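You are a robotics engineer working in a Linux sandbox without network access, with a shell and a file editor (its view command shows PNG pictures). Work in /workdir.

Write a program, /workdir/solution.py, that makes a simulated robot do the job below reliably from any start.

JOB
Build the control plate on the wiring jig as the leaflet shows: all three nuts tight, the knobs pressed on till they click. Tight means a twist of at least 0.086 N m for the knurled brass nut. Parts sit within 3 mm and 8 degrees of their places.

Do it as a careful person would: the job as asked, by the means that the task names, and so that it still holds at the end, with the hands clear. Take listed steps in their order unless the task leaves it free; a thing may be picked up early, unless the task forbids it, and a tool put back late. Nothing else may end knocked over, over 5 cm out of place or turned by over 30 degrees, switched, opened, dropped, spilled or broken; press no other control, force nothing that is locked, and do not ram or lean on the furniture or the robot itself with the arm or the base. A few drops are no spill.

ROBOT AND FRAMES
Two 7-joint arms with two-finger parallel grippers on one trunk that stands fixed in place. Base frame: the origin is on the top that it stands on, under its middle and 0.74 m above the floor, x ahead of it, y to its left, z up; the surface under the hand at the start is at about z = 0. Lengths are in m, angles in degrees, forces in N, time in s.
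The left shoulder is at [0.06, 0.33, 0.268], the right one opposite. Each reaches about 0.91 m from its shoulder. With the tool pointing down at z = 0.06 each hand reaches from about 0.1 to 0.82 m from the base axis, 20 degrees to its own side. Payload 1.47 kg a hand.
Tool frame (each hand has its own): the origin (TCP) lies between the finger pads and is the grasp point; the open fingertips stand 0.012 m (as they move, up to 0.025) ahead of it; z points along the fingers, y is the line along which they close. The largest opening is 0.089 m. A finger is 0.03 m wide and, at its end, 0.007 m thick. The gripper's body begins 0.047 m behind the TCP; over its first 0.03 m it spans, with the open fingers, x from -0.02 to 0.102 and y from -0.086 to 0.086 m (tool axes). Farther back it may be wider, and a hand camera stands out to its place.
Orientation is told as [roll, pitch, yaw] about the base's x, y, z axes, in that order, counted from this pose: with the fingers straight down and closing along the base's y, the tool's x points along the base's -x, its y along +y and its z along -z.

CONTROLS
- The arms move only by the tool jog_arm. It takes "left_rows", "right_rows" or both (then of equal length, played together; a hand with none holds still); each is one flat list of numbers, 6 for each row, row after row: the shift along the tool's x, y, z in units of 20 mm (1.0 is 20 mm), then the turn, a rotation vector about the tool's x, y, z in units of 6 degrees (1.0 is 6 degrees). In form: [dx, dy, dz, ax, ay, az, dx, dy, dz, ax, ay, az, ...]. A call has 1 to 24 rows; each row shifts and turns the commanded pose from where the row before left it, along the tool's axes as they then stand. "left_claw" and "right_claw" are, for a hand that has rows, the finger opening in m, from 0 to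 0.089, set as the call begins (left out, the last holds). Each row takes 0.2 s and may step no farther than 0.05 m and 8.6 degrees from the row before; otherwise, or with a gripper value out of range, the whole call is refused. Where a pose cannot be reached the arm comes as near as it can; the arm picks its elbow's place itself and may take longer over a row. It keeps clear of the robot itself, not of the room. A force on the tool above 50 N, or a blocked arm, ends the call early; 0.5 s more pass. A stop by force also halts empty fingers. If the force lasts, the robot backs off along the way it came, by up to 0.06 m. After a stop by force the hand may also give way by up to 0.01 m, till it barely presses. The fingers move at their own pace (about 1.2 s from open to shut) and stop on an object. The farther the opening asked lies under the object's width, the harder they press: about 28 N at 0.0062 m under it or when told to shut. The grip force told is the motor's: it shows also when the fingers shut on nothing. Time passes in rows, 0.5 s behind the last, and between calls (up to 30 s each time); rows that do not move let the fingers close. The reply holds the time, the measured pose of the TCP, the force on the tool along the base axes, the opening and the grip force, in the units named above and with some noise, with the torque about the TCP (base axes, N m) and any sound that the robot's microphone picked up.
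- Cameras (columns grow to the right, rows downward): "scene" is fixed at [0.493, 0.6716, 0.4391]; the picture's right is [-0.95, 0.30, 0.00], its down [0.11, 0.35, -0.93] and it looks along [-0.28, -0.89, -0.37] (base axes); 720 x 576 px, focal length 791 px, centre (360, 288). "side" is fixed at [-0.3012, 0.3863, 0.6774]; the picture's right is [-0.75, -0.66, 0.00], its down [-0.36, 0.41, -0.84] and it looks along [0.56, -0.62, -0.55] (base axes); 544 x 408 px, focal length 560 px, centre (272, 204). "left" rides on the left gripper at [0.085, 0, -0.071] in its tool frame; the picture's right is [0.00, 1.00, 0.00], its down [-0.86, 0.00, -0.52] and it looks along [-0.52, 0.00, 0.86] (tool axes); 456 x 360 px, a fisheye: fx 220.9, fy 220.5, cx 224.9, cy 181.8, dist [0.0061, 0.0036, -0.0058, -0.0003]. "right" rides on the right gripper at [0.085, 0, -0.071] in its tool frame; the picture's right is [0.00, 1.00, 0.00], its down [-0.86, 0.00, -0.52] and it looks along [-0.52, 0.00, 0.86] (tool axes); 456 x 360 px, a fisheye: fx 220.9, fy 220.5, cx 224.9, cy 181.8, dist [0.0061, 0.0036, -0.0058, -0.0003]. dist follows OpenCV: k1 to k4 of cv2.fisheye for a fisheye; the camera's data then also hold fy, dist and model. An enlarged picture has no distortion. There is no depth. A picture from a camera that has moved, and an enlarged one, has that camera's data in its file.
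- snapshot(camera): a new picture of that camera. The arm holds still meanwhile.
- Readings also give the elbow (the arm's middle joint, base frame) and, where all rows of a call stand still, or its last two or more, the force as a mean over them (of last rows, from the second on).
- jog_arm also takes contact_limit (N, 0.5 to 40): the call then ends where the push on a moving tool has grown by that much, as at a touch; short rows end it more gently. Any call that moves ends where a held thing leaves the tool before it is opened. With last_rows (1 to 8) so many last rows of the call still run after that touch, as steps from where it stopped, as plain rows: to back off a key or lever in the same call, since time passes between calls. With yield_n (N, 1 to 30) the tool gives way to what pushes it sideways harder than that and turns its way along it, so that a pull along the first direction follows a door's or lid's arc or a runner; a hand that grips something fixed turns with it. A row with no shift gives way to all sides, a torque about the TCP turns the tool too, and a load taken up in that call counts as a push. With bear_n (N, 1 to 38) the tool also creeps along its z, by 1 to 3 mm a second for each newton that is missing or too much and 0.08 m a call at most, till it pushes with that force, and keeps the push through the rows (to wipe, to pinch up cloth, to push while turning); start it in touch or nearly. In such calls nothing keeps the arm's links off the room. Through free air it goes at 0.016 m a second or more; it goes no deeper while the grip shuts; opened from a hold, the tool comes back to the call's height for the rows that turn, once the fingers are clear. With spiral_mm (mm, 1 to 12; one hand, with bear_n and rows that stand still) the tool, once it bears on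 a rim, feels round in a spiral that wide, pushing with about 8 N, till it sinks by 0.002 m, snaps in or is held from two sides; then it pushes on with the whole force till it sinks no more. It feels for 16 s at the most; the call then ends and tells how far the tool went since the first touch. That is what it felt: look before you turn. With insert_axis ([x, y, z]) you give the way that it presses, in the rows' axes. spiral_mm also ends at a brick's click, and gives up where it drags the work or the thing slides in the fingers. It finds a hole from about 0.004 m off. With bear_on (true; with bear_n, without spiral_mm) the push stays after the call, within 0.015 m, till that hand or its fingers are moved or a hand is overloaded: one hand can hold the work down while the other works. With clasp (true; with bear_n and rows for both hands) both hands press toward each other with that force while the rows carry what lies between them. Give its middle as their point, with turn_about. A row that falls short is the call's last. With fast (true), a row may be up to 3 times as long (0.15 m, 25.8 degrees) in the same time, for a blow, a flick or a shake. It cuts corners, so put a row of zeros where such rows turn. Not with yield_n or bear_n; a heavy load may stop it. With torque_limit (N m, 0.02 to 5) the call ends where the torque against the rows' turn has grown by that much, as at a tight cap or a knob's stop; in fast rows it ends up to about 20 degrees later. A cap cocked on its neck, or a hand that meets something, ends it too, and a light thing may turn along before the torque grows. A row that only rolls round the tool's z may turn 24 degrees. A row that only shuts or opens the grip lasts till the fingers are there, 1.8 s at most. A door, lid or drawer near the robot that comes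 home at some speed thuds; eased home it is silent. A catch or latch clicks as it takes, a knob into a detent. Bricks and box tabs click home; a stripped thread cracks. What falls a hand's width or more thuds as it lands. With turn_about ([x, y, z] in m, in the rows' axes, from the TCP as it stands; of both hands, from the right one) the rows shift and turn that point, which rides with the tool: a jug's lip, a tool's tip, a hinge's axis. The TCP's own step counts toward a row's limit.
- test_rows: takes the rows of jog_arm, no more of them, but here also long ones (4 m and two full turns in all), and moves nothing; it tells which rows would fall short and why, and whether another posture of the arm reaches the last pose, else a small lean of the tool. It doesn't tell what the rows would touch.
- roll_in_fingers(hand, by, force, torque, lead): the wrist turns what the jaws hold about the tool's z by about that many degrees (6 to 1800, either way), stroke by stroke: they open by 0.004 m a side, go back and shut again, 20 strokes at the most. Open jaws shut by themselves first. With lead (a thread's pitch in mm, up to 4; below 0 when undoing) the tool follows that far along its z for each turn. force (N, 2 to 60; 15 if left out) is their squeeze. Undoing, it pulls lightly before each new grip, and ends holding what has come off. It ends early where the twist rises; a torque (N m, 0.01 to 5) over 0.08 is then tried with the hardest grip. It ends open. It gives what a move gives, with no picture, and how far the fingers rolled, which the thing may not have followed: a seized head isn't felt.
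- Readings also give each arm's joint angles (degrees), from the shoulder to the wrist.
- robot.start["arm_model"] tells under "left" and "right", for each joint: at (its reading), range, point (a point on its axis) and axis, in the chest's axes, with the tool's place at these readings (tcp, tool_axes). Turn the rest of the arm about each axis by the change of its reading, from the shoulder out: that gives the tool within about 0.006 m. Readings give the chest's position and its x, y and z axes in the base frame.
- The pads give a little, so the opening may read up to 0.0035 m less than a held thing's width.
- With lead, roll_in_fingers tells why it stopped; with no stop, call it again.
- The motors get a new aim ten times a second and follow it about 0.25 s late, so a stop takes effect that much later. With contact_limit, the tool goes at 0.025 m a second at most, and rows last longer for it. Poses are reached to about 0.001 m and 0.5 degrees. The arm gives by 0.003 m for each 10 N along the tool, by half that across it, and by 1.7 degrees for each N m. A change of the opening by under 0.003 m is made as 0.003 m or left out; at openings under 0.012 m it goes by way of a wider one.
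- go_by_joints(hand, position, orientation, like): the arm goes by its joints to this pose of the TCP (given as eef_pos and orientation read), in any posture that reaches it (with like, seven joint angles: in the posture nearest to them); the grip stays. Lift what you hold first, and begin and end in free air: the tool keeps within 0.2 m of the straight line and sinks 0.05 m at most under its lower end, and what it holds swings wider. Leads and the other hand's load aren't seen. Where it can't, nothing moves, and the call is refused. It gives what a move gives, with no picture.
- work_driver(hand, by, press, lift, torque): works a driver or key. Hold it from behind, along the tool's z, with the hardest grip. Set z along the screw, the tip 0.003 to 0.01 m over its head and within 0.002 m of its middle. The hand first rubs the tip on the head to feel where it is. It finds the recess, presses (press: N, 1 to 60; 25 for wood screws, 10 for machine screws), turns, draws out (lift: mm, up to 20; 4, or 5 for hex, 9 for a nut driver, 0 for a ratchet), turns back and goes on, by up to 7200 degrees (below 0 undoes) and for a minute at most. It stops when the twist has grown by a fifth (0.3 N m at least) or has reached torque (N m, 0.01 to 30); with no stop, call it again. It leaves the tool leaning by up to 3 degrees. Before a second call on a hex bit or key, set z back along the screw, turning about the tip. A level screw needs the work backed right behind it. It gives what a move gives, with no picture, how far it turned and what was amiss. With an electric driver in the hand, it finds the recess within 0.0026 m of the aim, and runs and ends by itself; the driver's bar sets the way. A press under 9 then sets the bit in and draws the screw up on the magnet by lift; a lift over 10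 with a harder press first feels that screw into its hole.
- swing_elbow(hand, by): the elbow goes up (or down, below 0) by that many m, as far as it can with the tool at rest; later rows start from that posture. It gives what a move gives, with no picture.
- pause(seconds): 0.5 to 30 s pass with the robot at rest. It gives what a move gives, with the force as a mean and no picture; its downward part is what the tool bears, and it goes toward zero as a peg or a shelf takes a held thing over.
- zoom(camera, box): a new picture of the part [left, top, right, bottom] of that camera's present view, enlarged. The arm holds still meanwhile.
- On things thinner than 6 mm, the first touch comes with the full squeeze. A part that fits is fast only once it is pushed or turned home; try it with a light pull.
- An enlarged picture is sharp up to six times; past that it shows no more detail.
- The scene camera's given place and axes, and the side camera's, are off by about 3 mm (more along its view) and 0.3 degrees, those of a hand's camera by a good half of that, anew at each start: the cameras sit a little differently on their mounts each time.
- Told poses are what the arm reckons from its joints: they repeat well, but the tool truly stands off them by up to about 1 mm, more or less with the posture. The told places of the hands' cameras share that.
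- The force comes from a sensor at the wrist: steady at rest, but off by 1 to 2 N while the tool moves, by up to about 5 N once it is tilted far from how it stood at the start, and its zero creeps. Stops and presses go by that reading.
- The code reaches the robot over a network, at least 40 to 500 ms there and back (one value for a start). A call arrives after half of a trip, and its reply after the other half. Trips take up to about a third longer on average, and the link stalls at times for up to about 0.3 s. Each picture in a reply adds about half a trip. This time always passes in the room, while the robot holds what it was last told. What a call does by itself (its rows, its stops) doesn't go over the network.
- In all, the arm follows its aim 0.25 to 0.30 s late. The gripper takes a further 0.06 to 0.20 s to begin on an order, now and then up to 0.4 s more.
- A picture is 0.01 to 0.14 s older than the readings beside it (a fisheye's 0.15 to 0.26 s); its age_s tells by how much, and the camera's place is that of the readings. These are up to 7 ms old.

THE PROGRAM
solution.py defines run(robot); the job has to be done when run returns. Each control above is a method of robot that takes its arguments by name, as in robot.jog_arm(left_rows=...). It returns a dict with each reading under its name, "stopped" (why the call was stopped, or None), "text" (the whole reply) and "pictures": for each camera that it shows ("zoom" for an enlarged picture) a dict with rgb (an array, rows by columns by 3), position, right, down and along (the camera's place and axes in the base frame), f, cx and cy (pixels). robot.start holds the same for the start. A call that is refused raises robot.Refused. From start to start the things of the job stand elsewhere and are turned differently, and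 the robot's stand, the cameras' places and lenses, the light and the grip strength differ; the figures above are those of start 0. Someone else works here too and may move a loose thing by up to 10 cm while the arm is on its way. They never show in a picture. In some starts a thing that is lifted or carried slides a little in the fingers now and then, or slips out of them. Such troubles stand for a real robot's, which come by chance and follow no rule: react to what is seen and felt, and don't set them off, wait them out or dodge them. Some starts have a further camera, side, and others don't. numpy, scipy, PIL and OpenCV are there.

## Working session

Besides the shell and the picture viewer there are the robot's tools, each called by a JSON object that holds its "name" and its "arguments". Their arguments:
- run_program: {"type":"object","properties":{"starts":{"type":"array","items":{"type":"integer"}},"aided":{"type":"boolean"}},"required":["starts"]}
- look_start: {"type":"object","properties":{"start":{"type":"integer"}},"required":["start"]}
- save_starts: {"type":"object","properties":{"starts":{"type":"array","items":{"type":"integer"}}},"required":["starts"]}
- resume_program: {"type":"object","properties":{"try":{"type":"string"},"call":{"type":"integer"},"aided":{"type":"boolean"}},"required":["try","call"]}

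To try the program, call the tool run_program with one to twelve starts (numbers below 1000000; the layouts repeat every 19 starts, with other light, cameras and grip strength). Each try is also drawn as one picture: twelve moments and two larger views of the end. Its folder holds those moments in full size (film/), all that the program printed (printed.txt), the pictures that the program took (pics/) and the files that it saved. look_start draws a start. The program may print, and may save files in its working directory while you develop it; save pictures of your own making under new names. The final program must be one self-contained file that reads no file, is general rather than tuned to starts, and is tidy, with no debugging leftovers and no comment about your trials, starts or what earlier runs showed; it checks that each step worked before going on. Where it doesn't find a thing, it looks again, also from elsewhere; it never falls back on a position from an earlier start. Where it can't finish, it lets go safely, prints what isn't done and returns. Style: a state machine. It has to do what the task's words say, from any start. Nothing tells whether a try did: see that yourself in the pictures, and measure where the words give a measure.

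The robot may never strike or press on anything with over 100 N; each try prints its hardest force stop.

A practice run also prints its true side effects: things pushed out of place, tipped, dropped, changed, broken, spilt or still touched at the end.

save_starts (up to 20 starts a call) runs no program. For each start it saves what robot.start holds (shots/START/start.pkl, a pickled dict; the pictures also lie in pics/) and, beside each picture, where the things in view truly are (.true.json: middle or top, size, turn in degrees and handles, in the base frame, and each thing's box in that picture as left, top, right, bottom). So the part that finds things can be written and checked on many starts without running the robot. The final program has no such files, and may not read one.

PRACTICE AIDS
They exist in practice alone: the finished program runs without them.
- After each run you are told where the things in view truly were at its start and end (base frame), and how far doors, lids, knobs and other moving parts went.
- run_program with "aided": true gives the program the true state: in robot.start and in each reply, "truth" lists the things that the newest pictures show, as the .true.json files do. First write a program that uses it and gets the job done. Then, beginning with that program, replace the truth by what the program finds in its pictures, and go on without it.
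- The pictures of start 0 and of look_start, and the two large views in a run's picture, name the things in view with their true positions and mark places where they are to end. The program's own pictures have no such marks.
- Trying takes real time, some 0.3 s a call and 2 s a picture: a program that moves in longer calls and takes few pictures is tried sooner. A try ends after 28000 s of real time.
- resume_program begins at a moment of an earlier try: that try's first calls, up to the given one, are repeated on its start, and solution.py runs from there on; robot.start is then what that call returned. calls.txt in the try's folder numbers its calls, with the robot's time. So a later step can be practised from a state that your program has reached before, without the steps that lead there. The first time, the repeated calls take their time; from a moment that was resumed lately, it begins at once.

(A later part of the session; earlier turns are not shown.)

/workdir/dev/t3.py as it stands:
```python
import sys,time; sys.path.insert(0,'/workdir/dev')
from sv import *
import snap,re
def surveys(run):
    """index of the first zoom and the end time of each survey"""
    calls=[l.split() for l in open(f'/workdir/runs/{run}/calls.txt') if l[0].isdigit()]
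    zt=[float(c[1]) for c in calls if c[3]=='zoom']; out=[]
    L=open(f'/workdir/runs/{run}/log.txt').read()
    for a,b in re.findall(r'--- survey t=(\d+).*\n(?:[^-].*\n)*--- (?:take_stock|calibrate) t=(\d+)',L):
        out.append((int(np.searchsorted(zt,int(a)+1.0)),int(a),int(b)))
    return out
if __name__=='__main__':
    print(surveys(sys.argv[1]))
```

```bash
cd /workdir; cat src/60_plan.py
```

```text
# ------------------------------------------------------------------ planning grasps and ways

TRAVEL_HEIGHT = 108.0           # of the TCP: what it carries then clears the finished plate
HOVER = 42.0                    # how far above a grasp the hand takes its last look
LANDING = 22.0                  # from how far above the table a part is put down by feel
STROKE = 288.0                  # how far the wrist turns a nut at a time
FLIP_FROM, FLIP_TO = 60.0, -20.0        # tilts that tip a held part over; it settles the rest by itself
PIN_OPENING = 10.0              # of fingers that press on a part to drag it
AROUND, SLANTS, SHIFTS = range(0, 360, 15), (12, -12, 22, -22, 34, 45), (0, 4, -4, 8, -8, 10, -10, 12, -12)
NO_GRASP = 100.0                # the cost of a part that cannot be taken


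@lru_cache
def hand_points(opening):
    """Points on the outside of the fingers, the gripper, its camera and the wrist, in tool axes."""
    tip, points = tip_ahead(opening), []
    for side, up in product((-1, 1), (0, 5, 10, 16, 23, 32, 42)):
        inner, link = opening / 2, np.interp(up, [0, 25, 45], [7, 13, 20])
        points += [[x, side * (inner + y), tip - up] for x in (-15, -10, -5, 0, 5, 10, 15) for y in (0, 7)]
        points += [[x, side * (inner + link), tip - up] for x in (-8, 0, 8)]
    points += product((-27, 0, 27), (-68, -34, 0, 34, 68), (-42,))
    points += product((-38, 0, 38), (-52, 0, 52), (-100, -150))
    points += product((-60,), (-20, 20), (-82, -128))
    points += product((66, 104), (-18, 18), (-56, -94))
    rings = [ring(radius, z, count=20)[:, :3] for radius, z in ((60, -170), (110, -200), (126, -247), (110, -295))]
    return np.concatenate([np.array(points, float)] + rings)


def clearance(poses, openings, obstacles, load=np.zeros((0, 3))):
    """For each pose, how far the hand and the points of its load stay from the obstacles."""
    openings = np.broadcast_to(np.ceil(openings), len(poses))
    points = np.array([pose.p + np.r_[hand_points(opening), load] @ pose.R.T for pose, opening in zip(poses, openings)])
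    return np.min([body.distance(points).min(1) for body in obstacles], axis=0)


@dataclass
class Grasp:
    pose: Pose
    width: float                # of the part between the jaws
    then_tilt: float            # the tilt at which the part is put down again, if it must be
    cost: float
    opening: float = PIN_OPENING
    slide: np.ndarray = None    # the way that the part is dragged, if it is not gripped


def grasp_at(thing, point, width, yaw, tilt, aside, overlap, then_tilt, cost):
    """The grasp that has a point of the part this far aside of the pads' middle and behind their tips."""
    tip = tip_ahead(width)
    pose = Pose.placing([aside, 0, tip - overlap], point, yaw, tilt)
    lowest_corner = pose.p[2] + tip * pose.R[2, 2] - 15 * abs(pose.R[2, 0])
    return Grasp(pose.shifted(max(0, thing.ground + 1.2 - lowest_corner) * UP), width, then_tilt, cost)


def plate_grasps(plate):
    """Grasps across the plate, unless it stands on its edge."""
    body = plate.body
    roll = abs(body.R[2, 0])
    return [grasp_at(plate, body.point([0, y, PLATE_THICK / 2]), KINDS["plate"].width * np.sqrt(1 - roll ** 2),
                     bearing(body.R[:, 1]) + side, 0, 0, 2.6 + 17 * roll, 0, abs(y) / 25)
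            for side, y in product((0, 180), range(-64, 65, 4)) if roll < 0.7]


def stem_grasps(pot):
    """Grasps by the thread: the fingertips come down to an upright pot's face, and keep beside a lying one's."""
    body, kind = pot.body, KINDS["pot"]
    if pot.posture == "upright":
        rise = 13 * np.sin(np.radians(body.lean))
        holds = [(yaw, 0, 0, kind.grip_z - POT_FACE - rise, 0, abs(wrap(yaw - body.yaw - 180)) / 120) for yaw in AROUND]
        holds += [(yaw, tilt, -10 * np.sign(tilt), 1.2 - rise, tilt, 10 + abs(tilt) / 10)
                  for yaw, tilt in product(AROUND, SLANTS)]
    else:
        top, aside = bearing(body.R[:, 2]), 11.5 - 8 * np.cos(np.radians(body.lean))
        holds = [(top + 180, 0, -aside, 4.9, FLIP_FROM, 0), (top, 0, aside, 4.9, 0, 10)] if body.lean < 120 else []
    return [grasp_at(pot, body.point([0, 0, kind.grip_z]), kind.width, *hold) for hold in holds]


def bulk_grasps(thing):
    """Grasps across a whole part: level pads overlap its middle, tilted ones hold it near their lower corner.

    A part that does not stand upright is best taken so that it can be tipped over.
    """
    top = bearing(thing.body.R[:, 2]) if thing.body.lean % 180 > 5 else 0
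    ready = thing.body.lean < 10
    holds = [(top + yaw, 0, shift, 0, 10 * (not ready) + abs(shift) / 4) for yaw, shift in product(AROUND, SHIFTS)]
    holds += [(top + yaw, tilt, 0, tilt, 12 - 2 * ready + abs(tilt) / 10) for yaw, tilt in product(AROUND, SLANTS)]
    if thing.posture == "inverted":
        holds += [(top + yaw, FLIP_FROM, 0, FLIP_TO, 0) for yaw in AROUND]
    if thing.posture == "lying" and (thing.kind != "pot" or thing.body.lean >= 120):
        holds += [(top, FLIP_FROM, 0, FLIP_TO, 0), (top, 50, 0, FLIP_TO, 2.5), (top + 180, 0, -10, FLIP_FROM, 4)]
    overlap, corner = {"pot": (8.0, (8, 5.0)), "knob": (4.5, (8, 3.5)),
                       "nut": (1.8, (10, 3.0) if thing.posture == "lying" else (12.5, 2.0))}[thing.kind]
    grasps, hull = [], thing.body.hull - thing.middle
    for yaw, tilt, shift, then_tilt, cost in holds:
        across = hull @ level(yaw + 90)
        point = thing.middle + (across.min() + across.max()) / 2 * level(yaw + 90)
        on_pads = (-corner[0] * np.sign(tilt), corner[1]) if tilt else (shift, overlap)
        skew = max(0, np.ptp(across) - KINDS[thing.kind].width)
        grasps.append(grasp_at(thing, point, np.ptp(across), yaw, tilt, *on_pads, then_tilt, cost + skew / 2))
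    return grasps


def usable(grasps, arm, bench):
    """Those of the grasps that the arm may reach and that have not been tried before."""
    return [grasp for grasp in grasps if arm.may_reach(grasp.pose) and not any(
        abs(wrap(grasp.pose.yaw - bad.yaw, 180)) < 25 and apart(grasp.pose.p, bad.p) < 6 for bad in bench.spoilt)]


def awkwardness(pose, arm):
    winding = arm.winding(pose)
    return max(0, abs(winding - 180) - 110) / 40 + abs(winding - arm.winding(arm.pose)) / 400


def grasps_for(thing, arm, bench, obstacles):
    """The grasps that keep the hand clear of the obstacles, the best first."""
    if thing.kind != "pot":
        grasps = plate_grasps(thing) if thing.kind == "plate" else bulk_grasps(thing)
    elif thing.body.lean < 10:
        grasps = [grasp for grasp in stem_grasps(thing)
                  if grasp.pose.tilt or 25 < winding_at_jig(bench, grasp.pose.yaw - thing.body.yaw) < 335]
    else:
        grasps = stem_grasps(thing) + bulk_grasps(thing)
    grasps, clear = usable(grasps, arm, bench), []
    for play, penalty in ((10, 0), (5, 2)) if grasps else ():
        gaps = clearance([grasp.pose for grasp in grasps], [grasp.width + play for grasp in grasps], obstacles)
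        clear += [replace(grasp, opening=grasp.width + play,
                          cost=grasp.cost + penalty + awkwardness(grasp.pose, arm) + 1.5 * max(0, 5 - gap))
                  for grasp, gap in zip(grasps, gaps) if gap > 0.7]
    return sorted(clear, key=lambda grasp: grasp.cost)


def grasp_cost(thing, arm, bench, obstacles):
    return min((grasp.cost for grasp in grasps_for(thing, arm, bench, obstacles)), default=NO_GRASP)


def pins_on(thing):
    """Poses with the fingertips on top of a part; a lying one is best nested between them."""
    hull, top = thing.body.hull, bearing(thing.body.R[:, 2])
    for yaw, aside in product(range(0, 360, 30), (0, 9, -9)):
        middle = thing.middle + aside * level(top + yaw)
        under = (hull - middle) @ turn("z", top + yaw)
        under = hull[(abs(under[:, 0]) < 16) & (abs(abs(under[:, 1]) - 9) < 4.5)]
        pose = Pose(at_height(middle, under[:, 2].max(initial=middle[2]) + TIP), top + yaw)
        yield Grasp(pose, 0, 0, abs(aside) / 3 + abs(wrap(yaw, 180)) / 30 * (thing.posture == "lying"))


def drags_for(thing, arm, bench):
    """Ways to slide a part to where it can be gripped, the shortest first; a short one may push the rest along."""
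    obstacles, pins = bench.obstacles(thing), usable(pins_on(thing), arm, bench)
    core = thing.middle + 0.9 * (thing.body.hull - thing.middle) + UP
    for length in (10, 18, 30, 50, 80, 120) if pins else ():
        drags = []
        for slide in (length * level(bench.jig.yaw + angle) for angle in np.arange(0, 360, 22.5)):
            track = np.linspace(0, 1, 2 + length // 10)[:, None] * slide
            inside = [(body.distance(core + track[:, None]) == 0).sum(1) for body in obstacles]
            hit = [body for body, counts in zip(obstacles, inside) if counts.max() > counts[0]]
            under = at_height(thing.middle + slide, thing.floor - 2)
            falls = all(body.distance(under) > 0 for body in bench.fixtures() + [TABLE])
            if falls or any(body is not bench.rest or length > 20 for body in hit):
                continue
            then = Thing(thing.kind, comes_to_rest(thing.kind, thing.body.shifted(slide), thing.floor), thing.floor)
            cost = grasp_cost(then, arm, bench, [body.shifted(slide) if hit and body is bench.rest else body
                                                 for body in obstacles])
            for pin in pins if cost < NO_GRASP else ():
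                if clearance([pin.pose.shifted(shift) for shift in track], PIN_OPENING, obstacles).min() > 1.5:
                    drags.append(replace(pin, cost=pin.cost + cost + awkwardness(pin.pose, arm), slide=slide))
        yield from sorted(drags, key=lambda drag: drag.cost)


def winding_at_jig(bench, yaw_on_pot):
    """The left wrist's winding when a pot, held at this yaw from its lugs, is over the jig."""
    return (bench.jig.yaw + yaw_on_pot - bearing(bench.jig.p - SHOULDER["left"])) % 360


def rolling_yaw(bench):
    """The yaw from which the left wrist has room for a whole stroke on a nut."""
    return bearing(bench.jig.p - SHOULDER["left"]) + 180 + STROKE / 2


def hub_pose(arm, height, winding):
    """A pose over the middle of the table, from which the arm gets anywhere."""
    heading = -55 if arm.name == "left" else 42
    return Pose(at_height(arm.shoulder + 400 * level(heading), height), heading + np.clip(winding, 20, 340))


def beside(arm):
    return Pose(at_height(arm.shoulder + [300, 0, 0], 420), 90)


def park(arm):
    """Folds the arm upward over its own shoulder, out of the other one's way."""
    arm.move(beside(arm))
    arm.call("swing_elbow", hand=arm.name, by=0.3)
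    arm.move(Pose(at_height(arm.shoulder + [70, 0, 0], 560), 90))


def survey_poses(from_elsewhere):
    """The middles of the table's patches, each with a pose from which the left camera sees it."""
    shift = np.array([15, -45, -30]) * from_elsewhere
    strips = [(70, 205, 18), (270, 270, 12), (470, 345, 5)]       # the patch's x, the camera's x, the tilt
    for y in (190, -10, -210, -410):
        for x, eye_x, tilt in strips:
            eye = np.array([eye_x, np.clip(y, -110 if x > 400 else -150, 130), 400]) + shift
            yield np.array([x, y, 0.0]), Pose.placing(CAMERA_PLACE, eye, 0, tilt)
        strips.reverse()


def routes(arm, here, goal, lowest):
    """Ways over everything, each from above the one pose to above the other; the plainest first."""
    for height, detour in product((lowest, TRAVEL_HEIGHT + 70), (None, "turned", "upright")):
        ends = [pose.at_height(max(pose.p[2], height)) for pose in (here, goal)]
        hubs = [hub_pose(arm, pose.p[2], arm.winding(pose)) for pose in ends if detour]
        if detour == "turned":      # to and from the hub, the hand stays turned as it is at the ends
            hubs = [replace(hub_pose(arm, hub.p[2], arm.winding(hub) + wrap(pose.yaw - hub.yaw)),
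                            tilt=min(pose.tilt, 25)) for hub, pose in zip(hubs, ends)]
        yield [ends[0], *hubs, ends[1]]


def find_way(arm, bench, goal, *then, lowest=TRAVEL_HEIGHT):
    """Poses that lead over everything to the goal, from where the arm can go on as given; or None."""
    here, obstacles = arm.pose, bench.obstacles()
    if abs(arm.winding(goal) - arm.winding(here)) < 20:
        if then and apart(here.p, goal.p) < 40:
            return [goal] if arm.reaches(goal, *then) else None
        if apart(here.p, goal.p) < 15 and abs(here.tilt - goal.tilt) < 2:
            return [goal]
    for way in routes(arm, here, goal, lowest):
        steps = [step for step in arm.path(way, 40, 20) if step.p[2] >= min(way[0].p[2], way[-1].p[2])]
        margin = min(10.0, 0.9 * clearance([way[0], way[-1]], 30, obstacles).min())
        if clearance(steps, 30, obstacles).min() > margin and arm.reaches(*way, goal, *then):
            return way + [goal]
    return None


def hugging(arm, bench, way, held, margin):
    """The same way with the held part kept low, so that it has not far to fall if it slips."""
    if len(way) == 1:
        return way
    steps = [step for step in arm.path(way[:-1], 15) if step.p[2] > min(way[0].p[2], way[-2].p[2]) - 0.1]
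    obstacles, sinks, clear = bench.obstacles() + [TABLE], np.zeros(len(steps)), np.ones(len(steps), bool)
    for sink in range(6, 100, 6):
        clear &= clearance([step.shifted(-sink * UP) for step in steps], arm.opening, obstacles, held.hull) > margin
        sinks[clear] = sink
        if not clear.any():
            break
    low = [step.shifted(-sink * UP) for step, sink in zip(steps, minimum_filter1d(sinks, 3))] + way[-1:]
    return low if arm.reaches(*low[::len(low) // 8 + 1], low[-1]) else way


def choose_grasp(thing, arm, bench):
    """The best grasp, or else drag, that the arm can reach, and the way to just above it; or two Nones."""
    failed = []
    for grasp in chain(grasps_for(thing, arm, bench, bench.obstacles(thing)), drags_for(thing, arm, bench)):
        pose = grasp.pose
        if not any(pose.tilt == other.tilt and abs(wrap(pose.yaw - other.yaw)) < 40 for other in failed):
            end = pose if grasp.slide is None else pose.shifted(grasp.slide)
            way = find_way(arm, bench, pose.shifted(HOVER * UP), pose, end, end.at_height(TRAVEL_HEIGHT))
            if way is not None:
                return grasp, way
            failed.append(pose)
    return None, None


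def placings(thing, held, tilt, arm, bench):
    """Poses that put a held part on a free place, each with the part as it then comes to rest.

    A steeply tilted hand had better not point away from the shoulder, where the wrist may flip.
    """
    kind = KINDS[thing.kind]
    places = [(spot, range(0, 360, 30)) for spot in bench.free_spots(min(np.hypot(*kind.extent[:2]) + 12, 40))[:8]]
    if thing.kind == "plate":
        places.append((bench.rest.p, [bench.rest.yaw + 90, bench.rest.yaw + 270]))
    elif thing.floor == 0 and apart(thing.middle, arm.p) < 40:
        places.insert(0, (at_height(thing.middle, 0), [arm.pose.yaw]))
    for spot, yaws in places:
        for yaw in sorted(yaws, key=lambda yaw: abs(abs(arm.winding(Pose(spot, yaw)) - 180) - 70 * (tilt > 30))):
            pose = Pose.placing(held.point([0, 0, kind.middle]), spot, yaw, tilt)
            body = Body(held.shape, pose.p + pose.R @ held.p, pose.R @ held.R)
            pose = pose.shifted((spot[2] - body.hull[:, 2].min()) * UP)
            room = min(bench.room_at(body.hull).min(), clearance([pose], arm.opening + 9, bench.obstacles())[0])
            if (room > 6 or spot[2] > 0) and arm.may_reach(pose):
                yield pose, Thing(thing.kind, comes_to_rest(thing.kind, body, spot[2]), spot[2])


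def choose_place(thing, held, tilt, arm, left, bench):
    """The way to just above a place where the left hand can take the held part well, and that place's height."""
    def way_to(pose):
        return find_way(arm, bench, pose.shifted(LANDING * UP), pose, pose.at_height(TRAVEL_HEIGHT))

    second_best = []
    for pose, then in placings(thing, held, tilt, arm, bench):
        cost = grasp_cost(then, left, bench, bench.obstacles())
        way = way_to(pose) if cost < 2 else None
        if way is not None:
            return way, then.floor
        if cost >= 2:
            second_best.append((cost, pose, then.floor))
    for _, pose, floor in sorted(second_best, key=lambda option: option[0]):
        way = way_to(pose)
        if way is not None:
            return way, floor
    raise Trouble(f"there is no place to put the {thing.kind}")
```

```bash
cd /workdir; grep -v '#D$' src/70_job.py
```

```text
# ------------------------------------------------------------------ the job

TIGHT = 0.13                    # N m; the job asks for 0.086 at least
PATIENCE = 30                   # how many troubles are put up with; a blocked arm counts for several


class Job:
    """The state machine: each state is a method that returns the next one, or None at the end."""

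    def __init__(self, robot):
        readings = dict(robot.start)
        self.robot = robot
        self.left, self.right = Arm(robot, "left", readings), Arm(robot, "right", readings)
        self.arm, self.bench = self.left, Bench()       # the other arm is parked
        self.thing = self.grasp = self.held = self.slot = self.last_survey = None
        self.tight, self.clicked = set(), set()
        self.surveys = self.troubles = 0
        self.calibrated = self.straight = self.shaken = False

    def run(self, state):
        while state is not None:
            try:
                state = state()
            except (Trouble, self.robot.Refused) as trouble:
                print(f"Trouble in {state.__name__}: {trouble}")
                self.troubles += 8 if "blocked" in str(trouble) else 1
                state = self.recover if self.troubles < PATIENCE else self.give_up if state != self.give_up else None
        print("Not done: " + "; ".join(self.missing()) if self.missing() else "The control plate is built.")

    def missing(self):
        fitted = self.bench.fitted
        counts = (("pots not in the jig", 3 - len(fitted["pot"])), ("plate not on the pots", 1 - len(fitted["plate"])),
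                  ("nuts not tight", 3 - len(self.tight)), ("knobs not clicked", 3 - len(self.clicked)))
        return [f"{count} {what}" for what, count in counts if count]

    # Helpers that the states share.

    def go(self, goal, opening=None, lowest=TRAVEL_HEIGHT):
        """Takes the working hand over everything to the goal."""
        way = find_way(self.arm, self.bench, goal, lowest=lowest)
        if way is None:
            raise Trouble(f"the {self.arm.name} hand has no way to {goal.p.round()}")
        if self.held is not None:
            way = hugging(self.arm, self.bench, way, self.held, 9)
        self.arm.move(*way, opening=opening)

    def withdraw(self):
        """Takes the empty hand high over the table, from however tight a corner, and into its plain posture."""
        arm = self.arm
        hub = hub_pose(arm, 380, arm.winding(arm.pose))
        arm.strive(*find_way(arm, self.bench, hub) or [arm.pose.at_height(max(arm.p[2], 160)), hub])
        if arm.p[2] > 150:
            arm.take_plain_posture(hub_pose(arm, 380, 90))

    def change_arms(self):
        self.withdraw()
        park(self.arm)
        self.arm = self.right if self.arm is self.left else self.left
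        self.arm.move(beside(self.arm), opening=0)
        self.withdraw()

    def over_slot(self, height, yaw):
        self.go(Pose(at_height(self.bench.pocket(self.slot, 0), height), yaw), lowest=height)

    def look_again(self):
        if not self.bench.look_again(self.thing, self.arm):
            self.bench.sought.append(self.thing)
            raise Trouble(f"the {self.thing.kind} is not at {self.thing.middle.round()}")

    def check_hold(self):
        """Skewed jaws may turn a part square as they shut, so its width is known only within limits."""
        widths = (self.grasp.width, KINDS[self.thing.kind].width)
        if not (self.arm.squeezing and min(widths) - 4 < self.arm.opening < max(widths) + 3):
            raise Trouble(f"the fingers do not hold the {self.thing.kind}: they are {self.arm.opening:.1f} mm apart")

    def pick_up(self, height):
        """Shuts the fingers on the part, which draws it to their middle, and lifts it slowly."""
        arm, thing, grasp = self.arm, self.thing, self.grasp
        arm.grip(max(min(grasp.width, KINDS[thing.kind].width) - 10, 0))
        self.check_hold()
        self.held = arm.in_hand(thing.body)
        self.held.p[1] = (thing.body.p - grasp.pose.p) @ grasp.pose.R[:, 1]
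        arm.move(arm.pose.shifted(height * UP), step=3)

    def let_go(self):
        """Opens the fingers a little and lifts them off the part."""
        self.held = None
        self.arm.grip(self.arm.opening + 9)
        self.arm.rise(20)

    def see_held(self, also):
        """Looks how the part sits in the fingers; the picture takes in these points as well.

        Returns the picture and the part, or None for a part that has slid too far to be fitted as it is.
        """
        arm, kind = self.arm, KINDS[self.thing.kind]
        picture = arm.look(np.r_[arm.in_room(self.held).point(corners(*kind.extent)), also])
        self.check_hold()
        expected = arm.in_room(self.held)
        body, score = find_in_hand(picture, expected, kind)
        if score < 0.4:
            return picture, None
        self.held = arm.in_hand(body)
        leeway = 1 + 0.4 * min(self.thing.regrips, 3)
        slid = abs((body.p - expected.p) @ arm.R[:, 0]) > {PLATE: np.inf, POT: 3.0}.get(kind.shape, 1.8) * leeway
        unsure = kind.shape is POT and score < 0.62 / leeway
        askew = body.lean > min(3.5 * leeway, 5 if kind.shape is PLATE else 8)
        return picture, None if slid or unsure or askew else body

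    def lower(self, pose, start, end, seat, force, spiral):
        """Lowers the held part along the pose's upright line, from one height of its bottom to another.

        Where it is held up above the height of its seat, it feels around for the hole.  Returns the height reached.
        """
        arm = self.arm
        pose = pose.shifted((start - (pose.p + pose.R @ self.held.p)[2]) * UP)
        if arm.p[2] > pose.p[2] + 6:
            arm.move(pose.at_height(arm.pose.p[2]))
            if arm.feel((pose.p[2] + 3 - arm.p[2]) * UP, step=4):
                raise Trouble(f"something lies where the {self.thing.kind} is to go")
        arm.settle(pose)
        touched = arm.feel((end - start) * UP)
        if touched and arm.in_room(self.held).p[2] > seat:
            arm.bear(force, spiral_mm=spiral)
        return arm.in_room(self.held).p[2]

    def centre(self, kind, slot):
        """Shuts the fingers on a fitted pot or the plate right at its place, which slides it there."""
        arm, jig, width = self.arm, self.bench.jig, KINDS[kind].width
        tips = PLATE_DOWN + (1.5 if kind == "pot" else -1.5)
        pose = Pose(at_height(jig.point([0.2, PITCH * slot, 0]), tips + tip_ahead(width)), jig.yaw - 90)
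        self.go(pose.at_height(TRAVEL_HEIGHT))
        arm.move(pose.shifted(26 * UP), opening=width + 16)
        arm.feel(-18 * UP)
        arm.settle(pose.shifted(8 * UP))
        if not arm.feel(-8 * UP):
            arm.grip(width - 3)
            arm.settle(pose)
            arm.grip(width + 9)
        arm.rise(25)

    def tamp(self, slot):
        """Feels down around a pot's shaft with the fingertips, which levels a nut that has fallen onto it askew."""
        self.go(Pose(self.bench.pocket(slot, POCKET_FLOOR + SHAFT_TOP + 18 + TIP), self.arm.pose.yaw), opening=10)
        if self.arm.feel(-23 * UP):
            self.arm.bear(4, spiral_mm=2)
        self.arm.rise(40)

    def seated(self, kind, slot):
        """Looks from above whether a part of this kind sits at its place, and notes that down."""
        arm, bench = self.arm, self.bench
        yaw = bench.jig.yaw - 90 if kind == "plate" else arm.pose.yaw
        self.go(Pose(at_height(bench.pocket(slot, 0), TRAVEL_HEIGHT), yaw))
        if arm.opening < KINDS[kind].width + 7:
            arm.grip(KINDS[kind].width + 10)
        picture = arm.look(bench.place(kind, slot).point(1.15 * corners(*KINDS[kind].extent)))
        body = bench.find_seated(kind, slot, picture)
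        if body is not None:
            bench.fitted[kind][slot] = body
        elif kind != "plate" or not bench.fitted["nut"]:
            bench.fitted[kind].pop(slot, None)
        return body is not None

    def true_up(self, kind, slot):
        """Sees to it that a pot, or the plate with its pots, has not crept toward the pockets' slots."""
        bench = self.bench
        for attempt in range(4):
            if not self.seated(kind, slot):
                raise Trouble(f"the {kind} is not at its place")
            body, place = bench.fitted[kind][slot], bench.place(kind, slot)
            ends = (-PITCH, PITCH) if kind == "plate" else (0,)
            crept = max(apart(body.point([0, y, 0]), place.point([0, y, 0])) for y in ends)
            if crept < 1.1 + 0.3 * attempt or attempt == 3:
                return
            self.centre(kind, slot)

    # The states.

    def prepare(self):
        park(self.right)
        return self.survey

    def survey(self):
        """Photographs the table patch by patch; every other time, from other places."""
        if self.arm is not self.left:
            self.change_arms()
        if self.surveys == PATIENCE:
            return self.give_up
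        if self.bench.jig is not None:
            self.withdraw()
        arm, tiles = self.arm, []
        self.surveys += 1
        for middle, pose in survey_poses(self.surveys % 2 == 0):
            arm.move(pose, opening=0)
            tiles.append((middle, arm.look(middle + corners(TILE, TILE, 0, 20))))
        self.last_survey = Survey(tiles)
        return self.take_stock if self.calibrated else self.calibrate

    def calibrate(self):
        """Finds the jig and, by looking at it from all sides, how the left camera sits on its mount."""
        arm, pictures = self.arm, []
        jig, score = self.last_survey.flat_shape(JIG, JIG_TOP, range(160, 201, 2))
        if score < 0.55:
            raise Trouble("the jig is not in sight")
        self.bench.jig, self.bench.wall = jig, self.last_survey.wall()
        heading = bearing(jig.p - arm.shoulder)
        for winding, height in ((55, 200), (55, 85), (145, 85), (235, 85), (325, 85), (145, 200)):
            arm.move(Pose(at_height(jig.p, height), heading + winding), opening=89)
            pictures.append(arm.look(jig.point(corners(30, 70 if height < 100 else 105, 0, 0))))
        jig = fit_mount(pictures, jig)
        if np.median([picture.support(jig) for picture in pictures]) < 0.45:
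            arm.mount = np.zeros(6)
            raise Trouble("the pictures of the jig do not agree")
        self.bench.jig, self.calibrated = jig, True
        return self.take_stock

    def take_stock(self):
        self.bench.take_in(self.last_survey)
        self.shaken = False
        return self.choose

    def choose(self):
        """Takes up the next step in the leaflet's order."""
        bench = self.bench
        kind = bench.due()
        unfinished = [(self.tighten, slot) for slot in bench.fitted["nut"] if slot not in self.tight]
        unfinished += [(self.press, slot) for slot in bench.fitted["knob"] if slot not in self.clicked]
        if self.arm is not self.left:
            self.change_arms()
        if self.arm.contorted:
            self.withdraw()
        if unfinished:
            state, self.slot = unfinished[0]
            return state
        if kind in ("plate", "knob", None) and not self.straight and not bench.on_jig():
            return self.straighten
        if kind is None:
            return self.retire
        self.slot = next(slot for slot in SLOTS if slot not in bench.fitted[kind])
        parts = bench.candidates(kind)
        if not parts:
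            raise Trouble(f"no {kind} is in sight")
        self.thing = min(parts, key=lambda part: apart(part.middle, bench.jig.p) / 40
                         + grasp_cost(part, self.left, bench, bench.obstacles(part)))
        return self.approach

    def approach(self):
        """Brings a hand over the part, and looks again till the planned grasp holds good."""
        bench, thing = self.bench, self.thing
        for attempt in range(4):
            self.grasp, way = choose_grasp(thing, self.arm, bench)
            if way is None and not attempt:         # from close by, it may turn out to lie otherwise
                view = find_way(self.arm, bench, Pose(at_height(thing.middle, TRAVEL_HEIGHT), self.arm.pose.yaw))
                if view is not None:
                    self.arm.move(*view, opening=60)
                    self.look_again()
                    self.grasp, way = choose_grasp(thing, self.arm, bench)
            if way is None and self.arm is self.left and thing.kind != "plate":
                self.change_arms()
                self.grasp, way = choose_grasp(thing, self.arm, bench)
            if way is None:
                bench.spoilt.clear()
                raise Trouble(f"there is no way to take the {thing.kind} at {thing.middle.round()}")
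            turned = Rotation.from_matrix(self.arm.R.T @ way[-1].R).magnitude()
            if attempt and np.linalg.norm(self.arm.p - way[-1].p) < 15 and turned < 0.3:
                break
            bench.spoilt.append(self.grasp.pose)        # unless the hand gets there
            self.arm.move(*way, opening=self.grasp.opening)
            bench.spoilt.pop()
            self.look_again()
        return self.take if self.grasp.slide is None else self.drag

    def take(self):
        """Feels down to the grasp, shuts the fingers and lifts the part.

        The fingertips come to rest on a pot's face, and on the ground where they must get as low as they can.
        """
        arm, thing, pose = self.arm, self.thing, self.grasp.pose
        straight = pose.tilt == 0 and thing.body.lean < 10
        lands = straight and thing.kind == "pot" or thing.kind == "plate" and thing.floor != REST_TOP
        lands |= thing.kind == "nut" and thing.posture != "lying" and pose.tilt != 0
        self.bench.spoilt.append(pose)
        arm.move(pose.shifted(HOVER * UP), opening=self.grasp.opening)
        arm.feel(-(HOVER - 6) * UP, step=4)
        if arm.p[2] < pose.p[2] + 8:
            arm.settle(pose.shifted(6 * UP), within=0.5)
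            arm.feel(-(6 + 3 * lands) * UP)
        if arm.p[2] > pose.p[2] + (2.2 if thing.body.lean < 10 else 4.0):
            raise Trouble(f"the fingers met something {arm.p[2] - pose.p[2]:.0f} mm above the grasp")
        self.shaken |= thing in self.bench.on_jig()        # it may have hidden something
        self.bench.loose.remove(thing)
        self.pick_up(12)
        ready = arm is self.left and straight and thing.kind == self.bench.due()
        ready &= self.straight or thing.kind != "plate"
        return getattr(self, f"fit_{thing.kind}") if ready else self.set_down

    def drag(self):
        """Slides a part that the fingers cannot get around, by pressing on it with their tips."""
        arm, pose = self.arm, self.grasp.pose
        self.bench.spoilt.append(pose)
        arm.move(pose.shifted(HOVER * UP), opening=PIN_OPENING)
        if not arm.feel(-(HOVER + 4) * UP):
            raise Trouble(f"the fingertips missed the {self.thing.kind}")
        arm.jog(arm.shifts(-2 * UP, 1) + [STILL])
        arm.feel(self.grasp.slide, limit=15, step=5)
        return self.recover

    def set_down(self):
        """Puts the held part on a free place, from where the left hand can take it well."""
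        arm, thing = self.arm, self.thing
        way, floor = choose_place(thing, self.held, self.grasp.then_tilt, arm, self.left, self.bench)
        arm.move(*hugging(arm, self.bench, way, self.held, 16))
        touched = arm.feel(-(LANDING + 15) * UP, limit=2.5)
        thing.body, thing.floor = comes_to_rest(thing.kind, arm.in_room(self.held), floor), floor
        thing.regrips, thing.score, thing.eye = thing.regrips + 1, 0.5, None
        self.bench.loose.append(thing)
        self.let_go()
        self.thing = None
        return self.recover if self.shaken or thing.regrips > 5 else self.choose

    def fit_pot(self):
        arm, bench = self.arm, self.bench
        pocket = bench.pocket(self.slot, JIG_TOP)
        self.over_slot(94, arm.pose.yaw + bench.jig.yaw - arm.in_room(self.held).yaw)
        picture, pot = self.see_held(pocket + corners(24, 24, 0, 0))
        if pot is None:
            return self.set_down
        jig = fit([picture], bench.jig, [1, 1, 0, 0, 0, 0.2], others=[pot] + bench.built())
        pose = Pose.placing(self.held.p, pocket + jig.p - bench.jig.p, arm.pose.yaw + wrap(jig.yaw - pot.yaw))
        reached = self.lower(pose, JIG_TOP + 3, POCKET_FLOOR - 4, seat=POCKET_FLOOR + 2.5, force=8, spiral=3)
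        if reached > POCKET_FLOOR + 3:
            raise Trouble("the pot does not go into its pocket")
        self.let_go()
        self.true_up("pot", self.slot)
        return self.choose

    def fit_plate(self):
        arm, bench = self.arm, self.bench
        self.over_slot(84, bench.jig.yaw - 90)
        _, plate = self.see_held(bench.jig.point(corners(20, 60, 0, 0)))
        if plate is None:
            return self.set_down
        stems = np.array([bench.fitted["pot"][slot].point([0, 0, BUSHING_TOP]) for slot in (-1, 0, 1)])
        yaw = arm.pose.yaw + wrap(bearing(stems[2] - stems[0]) - 90 - plate.yaw, 180)
        pose = Pose.placing(self.held.p, stems.mean(0), yaw)
        if (self.lower(pose, 52, 40, seat=43, force=4, spiral=3) > 43
                or self.lower(pose, 40, PLATE_DOWN - 4, seat=PLATE_DOWN + 2.5, force=4, spiral=2) > PLATE_DOWN + 3):
            raise Trouble("the plate does not go down over the pots")
        self.let_go()
        self.true_up("plate", 0)
        return self.choose

    def fit_nut(self):
        """Once the nut is over the shaft it may catch on the thread, so it is never lifted from there."""
        arm, bench = self.arm, self.bench
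        self.over_slot(86, bench.jig.yaw - 90)
        picture, nut = self.see_held(bench.pocket(self.slot, 0) + corners(12, 12, 28, 48))
        if nut is None:
            return self.set_down
        stem = bench.find_stem(STEM, self.slot, picture, [nut])
        pose = Pose.placing(self.held.p, stem.p, arm.pose.yaw)
        arm.settle(pose.shifted((51 - stem.p[2]) * UP))
        if arm.feel(-10 * UP):
            raise Trouble("the nut does not pass over the shaft")
        bench.fitted["nut"][self.slot] = Body(NUT, at_height(stem.p, NUT_LANDED))
        self.lower(pose, 41, NUT_LANDED - 4, seat=NUT_LANDED + 1.2, force=4, spiral=2)
        self.let_go()
        return self.choose

    def tighten(self):
        """Turns a nut down its thread, stroke by stroke, till the twist has risen twice over."""
        arm, bench, width, stops = self.arm, self.bench, KINDS["nut"].width, 0
        pose = Pose(bench.pocket(self.slot, NUT_DOWN + 2 + TIP), rolling_yaw(bench))
        self.over_slot(TRAVEL_HEIGHT, pose.yaw)
        if not self.seated("nut", self.slot):
            raise Trouble("the nut is not on its stem")
        arm.move(pose.shifted(18 * UP), opening=width + 11)
        if arm.feel(-15 * UP):
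            raise Trouble("the fingers do not pass around the nut")
        arm.settle(pose)
        for _ in range(17):
            arm.grip(width - 10)
            if abs(arm.opening - width) > 3:
                raise Trouble("the fingers do not hold the nut")
            stroke, step = (48, 3) if stops else (STROKE, 24)
            stops = stops + 1 if arm.twist(stroke, step, torque_limit=TIGHT) else 0
            arm.grip(width + 11)
            if stops == 2:
                break
            arm.twist(arm.pose.yaw - pose.yaw, 24)
            if np.linalg.norm(arm.p - pose.p) > 1.2:
                arm.settle(pose)
        arm.rise(20)
        if not (self.seated("nut", self.slot) and bench.fitted["nut"][self.slot].p[2] < NUT_DOWN + 2.2):
            raise Trouble("the nut did not go down its thread")
        if stops < 2:
            return self.take_off
        self.tight.add(self.slot)
        self.straight = False
        return self.choose

    def take_off(self):
        """A nut that spins freely at the bottom of its stem is upside down: it has to come off and be turned over."""
        arm = self.arm
        self.thing = Thing("nut", upside_down(self.bench.fitted["nut"].pop(self.slot)), NUT_DOWN)
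        pose = Pose(self.bench.pocket(self.slot, NUT_DOWN + 1.5 + TIP), arm.pose.yaw)
        self.grasp = Grasp(pose, KINDS["nut"].width, 0, 0)
        arm.settle(pose.shifted(12 * UP))
        arm.feel(-12 * UP)
        self.pick_up(30)
        return self.set_down

    def straighten(self):
        """Sets the pots right before the plate goes on, and the plate before and after the knobs."""
        kind = "plate" if self.bench.fitted["plate"] else "pot"
        for slot in list(self.bench.fitted[kind]):
            self.true_up(kind, slot)
        self.straight = True
        return self.choose

    def fit_knob(self):
        arm, bench = self.arm, self.bench
        self.over_slot(96, bench.jig.yaw - 90)
        picture, knob = self.see_held(bench.pocket(self.slot, 0) + corners(12, 12, 28, 48))
        if knob is None:
            return self.set_down
        stem = bench.find_stem(STEM_WITH_NUT, self.slot, picture, [knob])
        arm.heard.clear()
        pose = Pose.placing(self.held.p, stem.p, arm.pose.yaw)
        if self.lower(pose, 51, KNOB_DOWN - 3, seat=42, force=5, spiral=2.5) > 43.5:
            raise Trouble("the knob does not go onto the shaft")
        self.let_go()
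        if not self.seated("knob", self.slot):
            raise Trouble("the knob is not on the shaft")
        return self.choose

    def press(self):
        """Presses the knob with the shut fingertips, harder and harder, till it clicks."""
        arm, knob = self.arm, self.bench.fitted["knob"][self.slot]
        pose = Pose(at_height(knob.p, KNOB_LANDED + KNOB_HEIGHT + tip_ahead(0)), self.bench.jig.yaw - 90)

        def snapped():
            return any("snap" in sound for sound in arm.heard)

        self.go(pose.shifted(20 * UP), opening=0)
        arm.settle(pose.shifted(6 * UP), within=0.6)
        if not arm.feel(-11 * UP):
            self.bench.fitted["knob"].pop(self.slot)
            raise Trouble("the fingertips missed the knob")
        was_down = arm.p[2] < pose.p[2] - 0.8 * (KNOB_LANDED - KNOB_DOWN)
        arm.push([*range(8, 40, 4), 40, 40, 40], snapped)
        arm.rise(22)
        if not (self.seated("knob", self.slot) and (snapped() or was_down)):
            raise Trouble("the knob did not click")
        arm.heard.clear()
        self.clicked.add(self.slot)
        self.straight = len(self.clicked) < 3
        return self.choose

    def retire(self):
        self.go(hub_pose(self.arm, 250, 120))

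    def recover(self):
        """Gets the hand free, sees whether the part has reached its place anyhow, and looks at the table anew."""
        arm = self.arm
        arm.resync()
        self.shaken, self.straight = True, False
        if self.thing is not None and self.thing.kind == "nut" and self.slot in self.bench.fitted["nut"]:
            self.held = None
        if self.held is not None and arm.squeezing:
            arm.rise(max(0, 85 - arm.p[2]))
            return self.set_down
        self.held = None
        if arm.squeezing:
            arm.grip(arm.opening + 8)
        arm.rise(max(0, TRAVEL_HEIGHT - arm.p[2]))
        if self.calibrated:
            over_jig = Pose(self.bench.pocket(0, TRAVEL_HEIGHT), arm.pose.yaw)
            if arm is not self.left:
                self.change_arms()
            elif arm.contorted or find_way(arm, self.bench, over_jig) is None:
                self.withdraw()
            for kind, slot in self.bench.doubtful():
                if kind == "nut":
                    self.tamp(slot)
                self.seated(kind, slot)
        return self.survey

    def give_up(self):
        """Lays down what the hand holds, right where it is, and lifts the hand clear."""
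        arm = self.arm
        arm.resync()
        if arm.squeezing:
            if self.held is not None:
                arm.feel(-arm.p[2] * UP)
            arm.grip(arm.opening + 9)
        arm.rise(100)


def run(robot):
    job = Job(robot)
    job.run(job.prepare)
```

```bash
cd /workdir; sed -n 1,400p src/25_shapes.py | grep -v '#D$' | sed -n 1,210p; cat dev/t13.py; cat dev/rm.py
```

```text
# ------------------------------------------------------------------ the parts' shapes

PITCH = 45.0                    # from pocket to pocket, and from hole to hole
JIG_TOP, POCKET_FLOOR = 22.0, 13.0
POT_FACE, BUSHING_TOP, SHAFT_TOP = 13.7, 23.5, 33.5     # above the pot's bottom
PLATE_THICK, REST_TOP = 2.3, 14.1
NUT_HEIGHT, NUT_ON_PEG, BOARD_TOP = 6.0, 21.0, 14.0
KNOB_RADIUS, KNOB_HEIGHT = 9.35, 18.0
PLATE_DOWN = POCKET_FLOOR + POT_FACE
NUT_DOWN, NUT_LANDED = 29.3, 34.5           # heights of a nut's bottom: tight, and on the first thread
KNOB_DOWN, KNOB_LANDED = 37.0, 38.2         # heights of a knob's bottom: clicked, and just put on
SKIN = 0.15                     # how deep a line of sight may graze a solid
SLOTS = (0, -1, 1)              # the pockets, in pitches from the middle one


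def corners(half_x, half_y, bottom, top):
    return np.array(list(product((-half_x, half_x), (-half_y, half_y), (bottom, top))), float)


def ring(radius, z, centre=(0, 0), arc=(0, 360), count=32):
    """Points on a level circle, each with its tangent."""
    a = np.radians(arc[0] + (np.arange(count) + 0.5) * (arc[1] - arc[0]) / count)
    c, s = np.cos(a), np.sin(a)
    return np.c_[centre[0] + radius * c, centre[1] + radius * s, z + 0 * a, -s, c, 0 * a]


def line(a, b, count=8):
    a, b = np.array(a, float), np.array(b, float)
    along = (np.arange(count)[:, None] + 0.5) / count
    return np.c_[a + along * (b - a), np.tile((b - a) / np.linalg.norm(b - a), (count, 1))]


def enters_box(start, way, low, high):
    """Whether each ray passes through the box."""
    way = np.where(abs(way) < 1e-9, 1e-9, way)
    t0, t1 = (np.array(low) - start) / way, (np.array(high) - start) / way
    return np.maximum(np.minimum(t0, t1).max(1), 0) < np.maximum(t0, t1).min(1)


def enters_cylinder(start, way, radius, bottom, top):
    rise = np.where(abs(way[:, 2]) < 1e-9, 1e-9, way[:, 2])
    t0, t1 = (bottom - start[:, 2]) / rise, (top - start[:, 2]) / rise
    first, last = np.maximum(np.minimum(t0, t1), 0), np.maximum(t0, t1)
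    nearest = -(start[:, :2] * way[:, :2]).sum(1) / np.maximum((way[:, :2] ** 2).sum(1), 1e-9)
    closest = start[:, :2] + np.clip(nearest, first, last)[:, None] * way[:, :2]
    return (first < last) & (np.hypot(*closest.T) < radius)


def flanks(band, eye):
    """The two contour lines of a band (radius, z, radius, z) about the z axis, seen from the eye."""
    r0, z0, r1, z1 = band
    cosine = (r0 + (r1 - r0) / (z1 - z0) * (eye[2] - z0)) / max(np.hypot(*eye[:2]), 1e-6)
    if abs(cosine) > 0.9:
        return []
    count = int(np.ceil(np.hypot(r1 - r0, z1 - z0) / 1.4))
    ways = [level(bearing(eye) + side * np.degrees(np.arccos(cosine))) for side in (-1, 1)]
    return [line(at_height(r0 * way, z0), at_height(r1 * way, z1), count) for way in ways]


@dataclass(eq=False)
class Shape:
    """The edges of a part in its own axes, and the solids that it is made of."""
    edges: list = field(default_factory=list)
    bands: list = field(default_factory=list)           # round walls, seen by their contours
    cylinders: list = field(default_factory=list)       # radius, bottom, top, about the z axis
    boxes: list = field(default_factory=list)           # low corner, high corner

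    @cached_property
    def hull(self):
        """Points on the outside of the solids."""
        rims = [ring(radius, z, count=24)[:, :3] for radius, *ends in self.cylinders for z in ends]
        grids = [list(product(*[np.linspace(a, b, int(np.ceil((b - a) / 8)) + 1) for a, b in zip(*box)]))
                 for box in self.boxes]
        return np.concatenate(rims + grids)

    def outline(self, eye):
        """The edge points and tangents that are seen from the eye."""
        edges = np.concatenate(self.edges + [side for band in self.bands for side in flanks(band, eye)])
        seen = ~self.hides(edges[:, :3], eye, SKIN)
        return edges[seen, :3], edges[seen, 3:]

    def distance(self, points):
        """How far each point is from the solids."""
        radius, z = np.hypot(points[..., 0], points[..., 1]), points[..., 2]
        gaps = [np.hypot(np.maximum(radius - r, 0), np.maximum(np.maximum(bottom - z, z - top), 0))
                for r, bottom, top in self.cylinders]
        gaps += [np.linalg.norm(points - np.clip(points, low, high), axis=-1) for low, high in self.boxes]
        return np.min(gaps, axis=0)

    def hides(self, points, eye, skin):
        hidden = np.zeros(len(points), bool)
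        for radius, bottom, top in self.cylinders:
            hidden |= enters_cylinder(points, eye - points, radius - skin, bottom + skin, top - skin)
        for low, high in self.boxes:
            hidden |= enters_box(points, eye - points, np.add(low, skin), np.subtract(high, skin))
        return hidden


def jig_shape():
    """The origin lies on the top, in the middle pocket; the slots point along x."""
    edges = []
    for y in (-PITCH, 0, PITCH):
        edges += [ring(12.6, -0.7, (0, y), (47, 313), 24), line([24.9, y - 7.6, -0.7], [24.9, y + 7.6, -0.7], 5)]
        edges += [line([10.5, y + side, -0.7], [24, y + side, -0.7], 4) for side in (-8.65, 8.65)]
    for side in (-1, 1):
        edges += [line([38 * side, -92, 0], [38 * side, 92, 0], 24),
                  line([-32, 99.5 * side, 0], [32, 99.5 * side, 0], 10)]
        edges += [ring(3.6, 0.3, (26 * side, y), count=10) for y in (-88, 88)]
    return Shape(edges, boxes=[([-38, -99.5, -JIG_TOP], [38, 99.5, -0.7])])


def pot_shape(lugs=True):
    """The origin lies in the middle of the bottom; the lugs point along x."""
    edges = [ring(12.0, 0.2), ring(12.2, 10.0), ring(12.2, 11.5), ring(11.2, POT_FACE),
             ring(4.5, POT_FACE, count=12), ring(4.5, BUSHING_TOP, count=12), ring(2.3, SHAFT_TOP, count=10)]
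    cylinders = [(12.0, 0, 10), (12.2, 10, 11.5), (11.2, 11.5, POT_FACE),
                 (4.5, POT_FACE, BUSHING_TOP), (3.0, BUSHING_TOP, SHAFT_TOP - 0.6)]
    bands = [(12.0, 1, 12.0, 9), (4.5, 14.7, 4.5, 22.5), (3.0, 24.5, 3.0, 32)]
    if not lugs:
        return Shape(edges, bands, cylinders)
    edges += [line([10.5, y, 11.5], [16.5, y, 11.5], 5) for y in (-8, 8)] + [line([16.5, -8, 11.5], [16.5, 8, 11.5])]
    for y in (-6, 0, 6):
        edges.append(line([22, y - 1.75, 5.3], [22, y + 1.75, 5.3], 3))
        edges += [line([17, y + side, 5.3], [22, y + side, 5.3], 3) for side in (-1.75, 1.75)]
    return Shape(edges, bands, cylinders, [([0, -8, 10], [16.5, 8, 11.5]), ([14, -7.7, 4.8], [22, 7.7, 5.3])])


def rest_shape():
    """Two feet and a low spine; the origin lies between the feet's tops, and the spine runs along y."""
    edges = []
    for side in (-1, 1):
        edges += [line([-28, 61 * side, 0], [28, 61 * side, 0], 10),
                  line([8 * side, -45, -10], [8 * side, 45, -10], 14)]
        for y in (-1, 1):
            edges += [line([10 * side, 49 * y, 0], [28 * side, 49 * y, 0], 4),
                      line([28 * side, 49 * y, 0], [28 * side, 61 * y, 0], 3)]
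    feet = [([-28, y - 6, -REST_TOP], [28, y + 6, 0]) for y in (-55, 55)]
    return Shape(edges, boxes=feet + [([-8, -55, -REST_TOP], [8, 55, -10])])


def plate_shape():
    """The origin lies under the middle hole; the plate's length runs along y."""
    z = PLATE_THICK
    edges = [ring(5.0, z, (0, y), count=16) for y in (-PITCH, 0, PITCH)]
    for side in (-1, 1):
        edges += [ring(1.9, z, (0, 74 * side), count=6), ring(17, z, (0, 66 * side), (0, 180 * side), 14),
                  line([17 * side, -66, z], [17 * side, 66, z], 30)]
    return Shape(edges, boxes=[([-17, -70, 0], [17, 70, z]), ([-11, -79, 0], [11, 79, z])])


JIG, POT, POT_BODY, PLATE, REST = jig_shape(), pot_shape(), pot_shape(lugs=False), plate_shape(), rest_shape()
NUT = Shape([ring(7.97, NUT_HEIGHT), ring(4.81, NUT_HEIGHT, count=24), ring(8.1, 0), ring(4.81, 0, count=24)],
            [(8.15, 0.5, 8.15, 5.5)], [(7.9, 0, NUT_HEIGHT)])
KNOB = Shape([ring(9.15, 0), ring(3.3, 0), ring(8.8, 16.2)],
             [(KNOB_RADIUS, 0.5, KNOB_RADIUS, 13.5), (8.5, 16.35, 5.5, 17.5), (5.5, 17.5, 0.5, 18.3)],
             [(KNOB_RADIUS, 0.3, 13.5), (8.8, 0, 16.2), (5.5, 16.2, 17.5)])
STEM = Shape([ring(4.5, BUSHING_TOP, count=16), ring(2.3, SHAFT_TOP, count=12), ring(5.0, 16.2, count=16)],
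             [(4.5, 17, 4.5, 22.5), (3.0, 24.5, 3.0, 32)],
             [(4.5, 16.2, BUSHING_TOP), (3.0, BUSHING_TOP, SHAFT_TOP - 0.6)])
SHAFT = Shape([ring(2.3, SHAFT_TOP, count=16)], [(3.0, 28.5, 3.0, 32.5)], [(3.0, BUSHING_TOP, SHAFT_TOP - 0.6)])
STEM_WITH_NUT = Shape([ring(7.97, 22.6), ring(4.81, 22.6), ring(2.3, SHAFT_TOP, count=12)],
                      [(3.0, 24.5, 3.0, 32)], [(7.9, 16.6, 22.6), (3.0, BUSHING_TOP, SHAFT_TOP - 0.6)])
PEG = Shape(cylinders=[(4.5, 0, 26)])


@dataclass
class Body:
    """A shape at a place."""
    shape: Shape
    p: np.ndarray
    R: np.ndarray = field(default_factory=lambda: np.eye(3))

    @property
    def yaw(self):
        return bearing(self.R[:, 0])

    @property
    def lean(self):
        return float(np.degrees(np.arccos(np.clip(self.R[2, 2], -1, 1))))

    @property
    def hull(self):
        return self.point(self.shape.hull)

    def shifted(self, by):
        return replace(self, p=self.p + by)

    def turned(self, degrees):
        return replace(self, R=self.R @ turn("z", degrees))

    def point(self, own):
        return self.p + np.asarray(own, float) @ self.R.T

    def own(self, point):
        return (np.asarray(point, float) - self.p) @ self.R

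    def distance(self, points):
        return self.shape.distance(self.own(points))

    def hides(self, points, eye, skin=SKIN):
        return self.shape.hides(self.own(points), self.own(eye), skin)

"""t13.py RUN:id:id.. : all hypotheses on look pictures"""
import sys,time,os,re; sys.path.insert(0,'/workdir/dev')
from t3 import *
import idx
S.log=lambda *a:None
def looks(run,only):
    V=idx.index(run)['views']; t=0; T={}; O={}; op=19
    for l in open(f'/workdir/runs/{run}/log.txt'):
        if l.startswith('--- approach'): t=float(l.split('t=')[1].split()[0])
        if l.startswith('grasp '): op=float(l.split('open ')[1].split()[0])
        m=re.search(r'\[v(\d+)\]',l)
        if m: T[int(m[1])]=t; O[int(m[1])]=op
    for n,(z,line) in V.items():
        if not line.startswith('look') or line.startswith('look plate') or only and str(n) not in only: continue
        job,_=snap.load(vars(S),None,snap.find(run,T[n])); b=job.bench; kind=line.split()[1]
        g=[np.fromstring(x,sep=' ') for x in re.findall(r'\[([^\]]*)\]',line)]; was=g[0]-g[1]
        th=min((x for x in b.loose if x.kind==kind),key=lambda x:S.apart(x.middle,was)); th.body=th.body.shifted(was-th.middle)
        yield n,b,th,load(z,FakeArm(O[n],job.left.mount))
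if __name__=='__main__':
    ims=[]
    for run in sys.argv[1:]:
        run,*only=run.split(':')
        for n,b,th,pic in looks(run,only):
            H=list(b.hypotheses(th,pic,12,S.KINDS[th.kind].leans+S.PROPPED))
            H.sort(key=lambda e:e[1]-e[0].score)
            print(run,n,th.middle)
            for t,h in H[:4]:
                print('   ',t.middle,'lean',round(t.body.lean),'floor',t.floor,round(t.score,2),round(h,2))
                im=draw(pic,t.body); cv2.putText(im,f'{run} {n}',(4,18),0,.6,(0,0,255),2); ims.append(cv2.resize(im,(300,300)))
    while len(ims)%4: ims.append(ims[0]*0)
    cv2.imwrite('/workdir/view/m1.png',np.vstack([np.hstack(ims[i:i+4]) for i in range(0,len(ims),4)]))
"""rm.py RUN:TIME[:N[:P]] ... : one solution.py that goes on from several snapshots, till N more parts are fitted (P more troubles)"""
import sys,os; sys.path.insert(0,'/workdir/dev'); import snap
table={}
for a in sys.argv[1:]:
    run,t,*n=a.split(':'); f=snap.find(run,float(t)); t=float(f.split('state_')[1][:-4])
    calls=[l.split() for l in open(f'/workdir/runs/{run}/calls.txt') if l[0].isdigit()]
    c=min((c for c in calls if c[3] not in('zoom','test_rows')),key=lambda c:abs(float(c[1])-t))
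    table[t]=(f,int(n[0]) if n else 1,int(n[1]) if len(n)>1 else 3); print(run,t,'call',c[0])
open('/workdir/exp/resume.py','w').write(f'''

TABLE_={table!r}
def run(robot):
    global PATIENCE
    f,n,p=TABLE_[min(TABLE_,key=lambda t:abs(t-robot.start["clock"]))]
    job,state=snap.load(globals(),robot,f)
    job.troubles=0; job.surveys%=2; PATIENCE=p+1
    goal=len(job.bench.built())+n; choose=Job.choose
    def limited(self):
        return self.retire if len(self.bench.built())>=goal else choose(self)
    limited.__name__="choose"; Job.choose=limited
    job.run(job.survey if state=="choose" and "030_" in f else getattr(job,state))
''')
os.system('/workdir/build.sh exp/resume.py')
```

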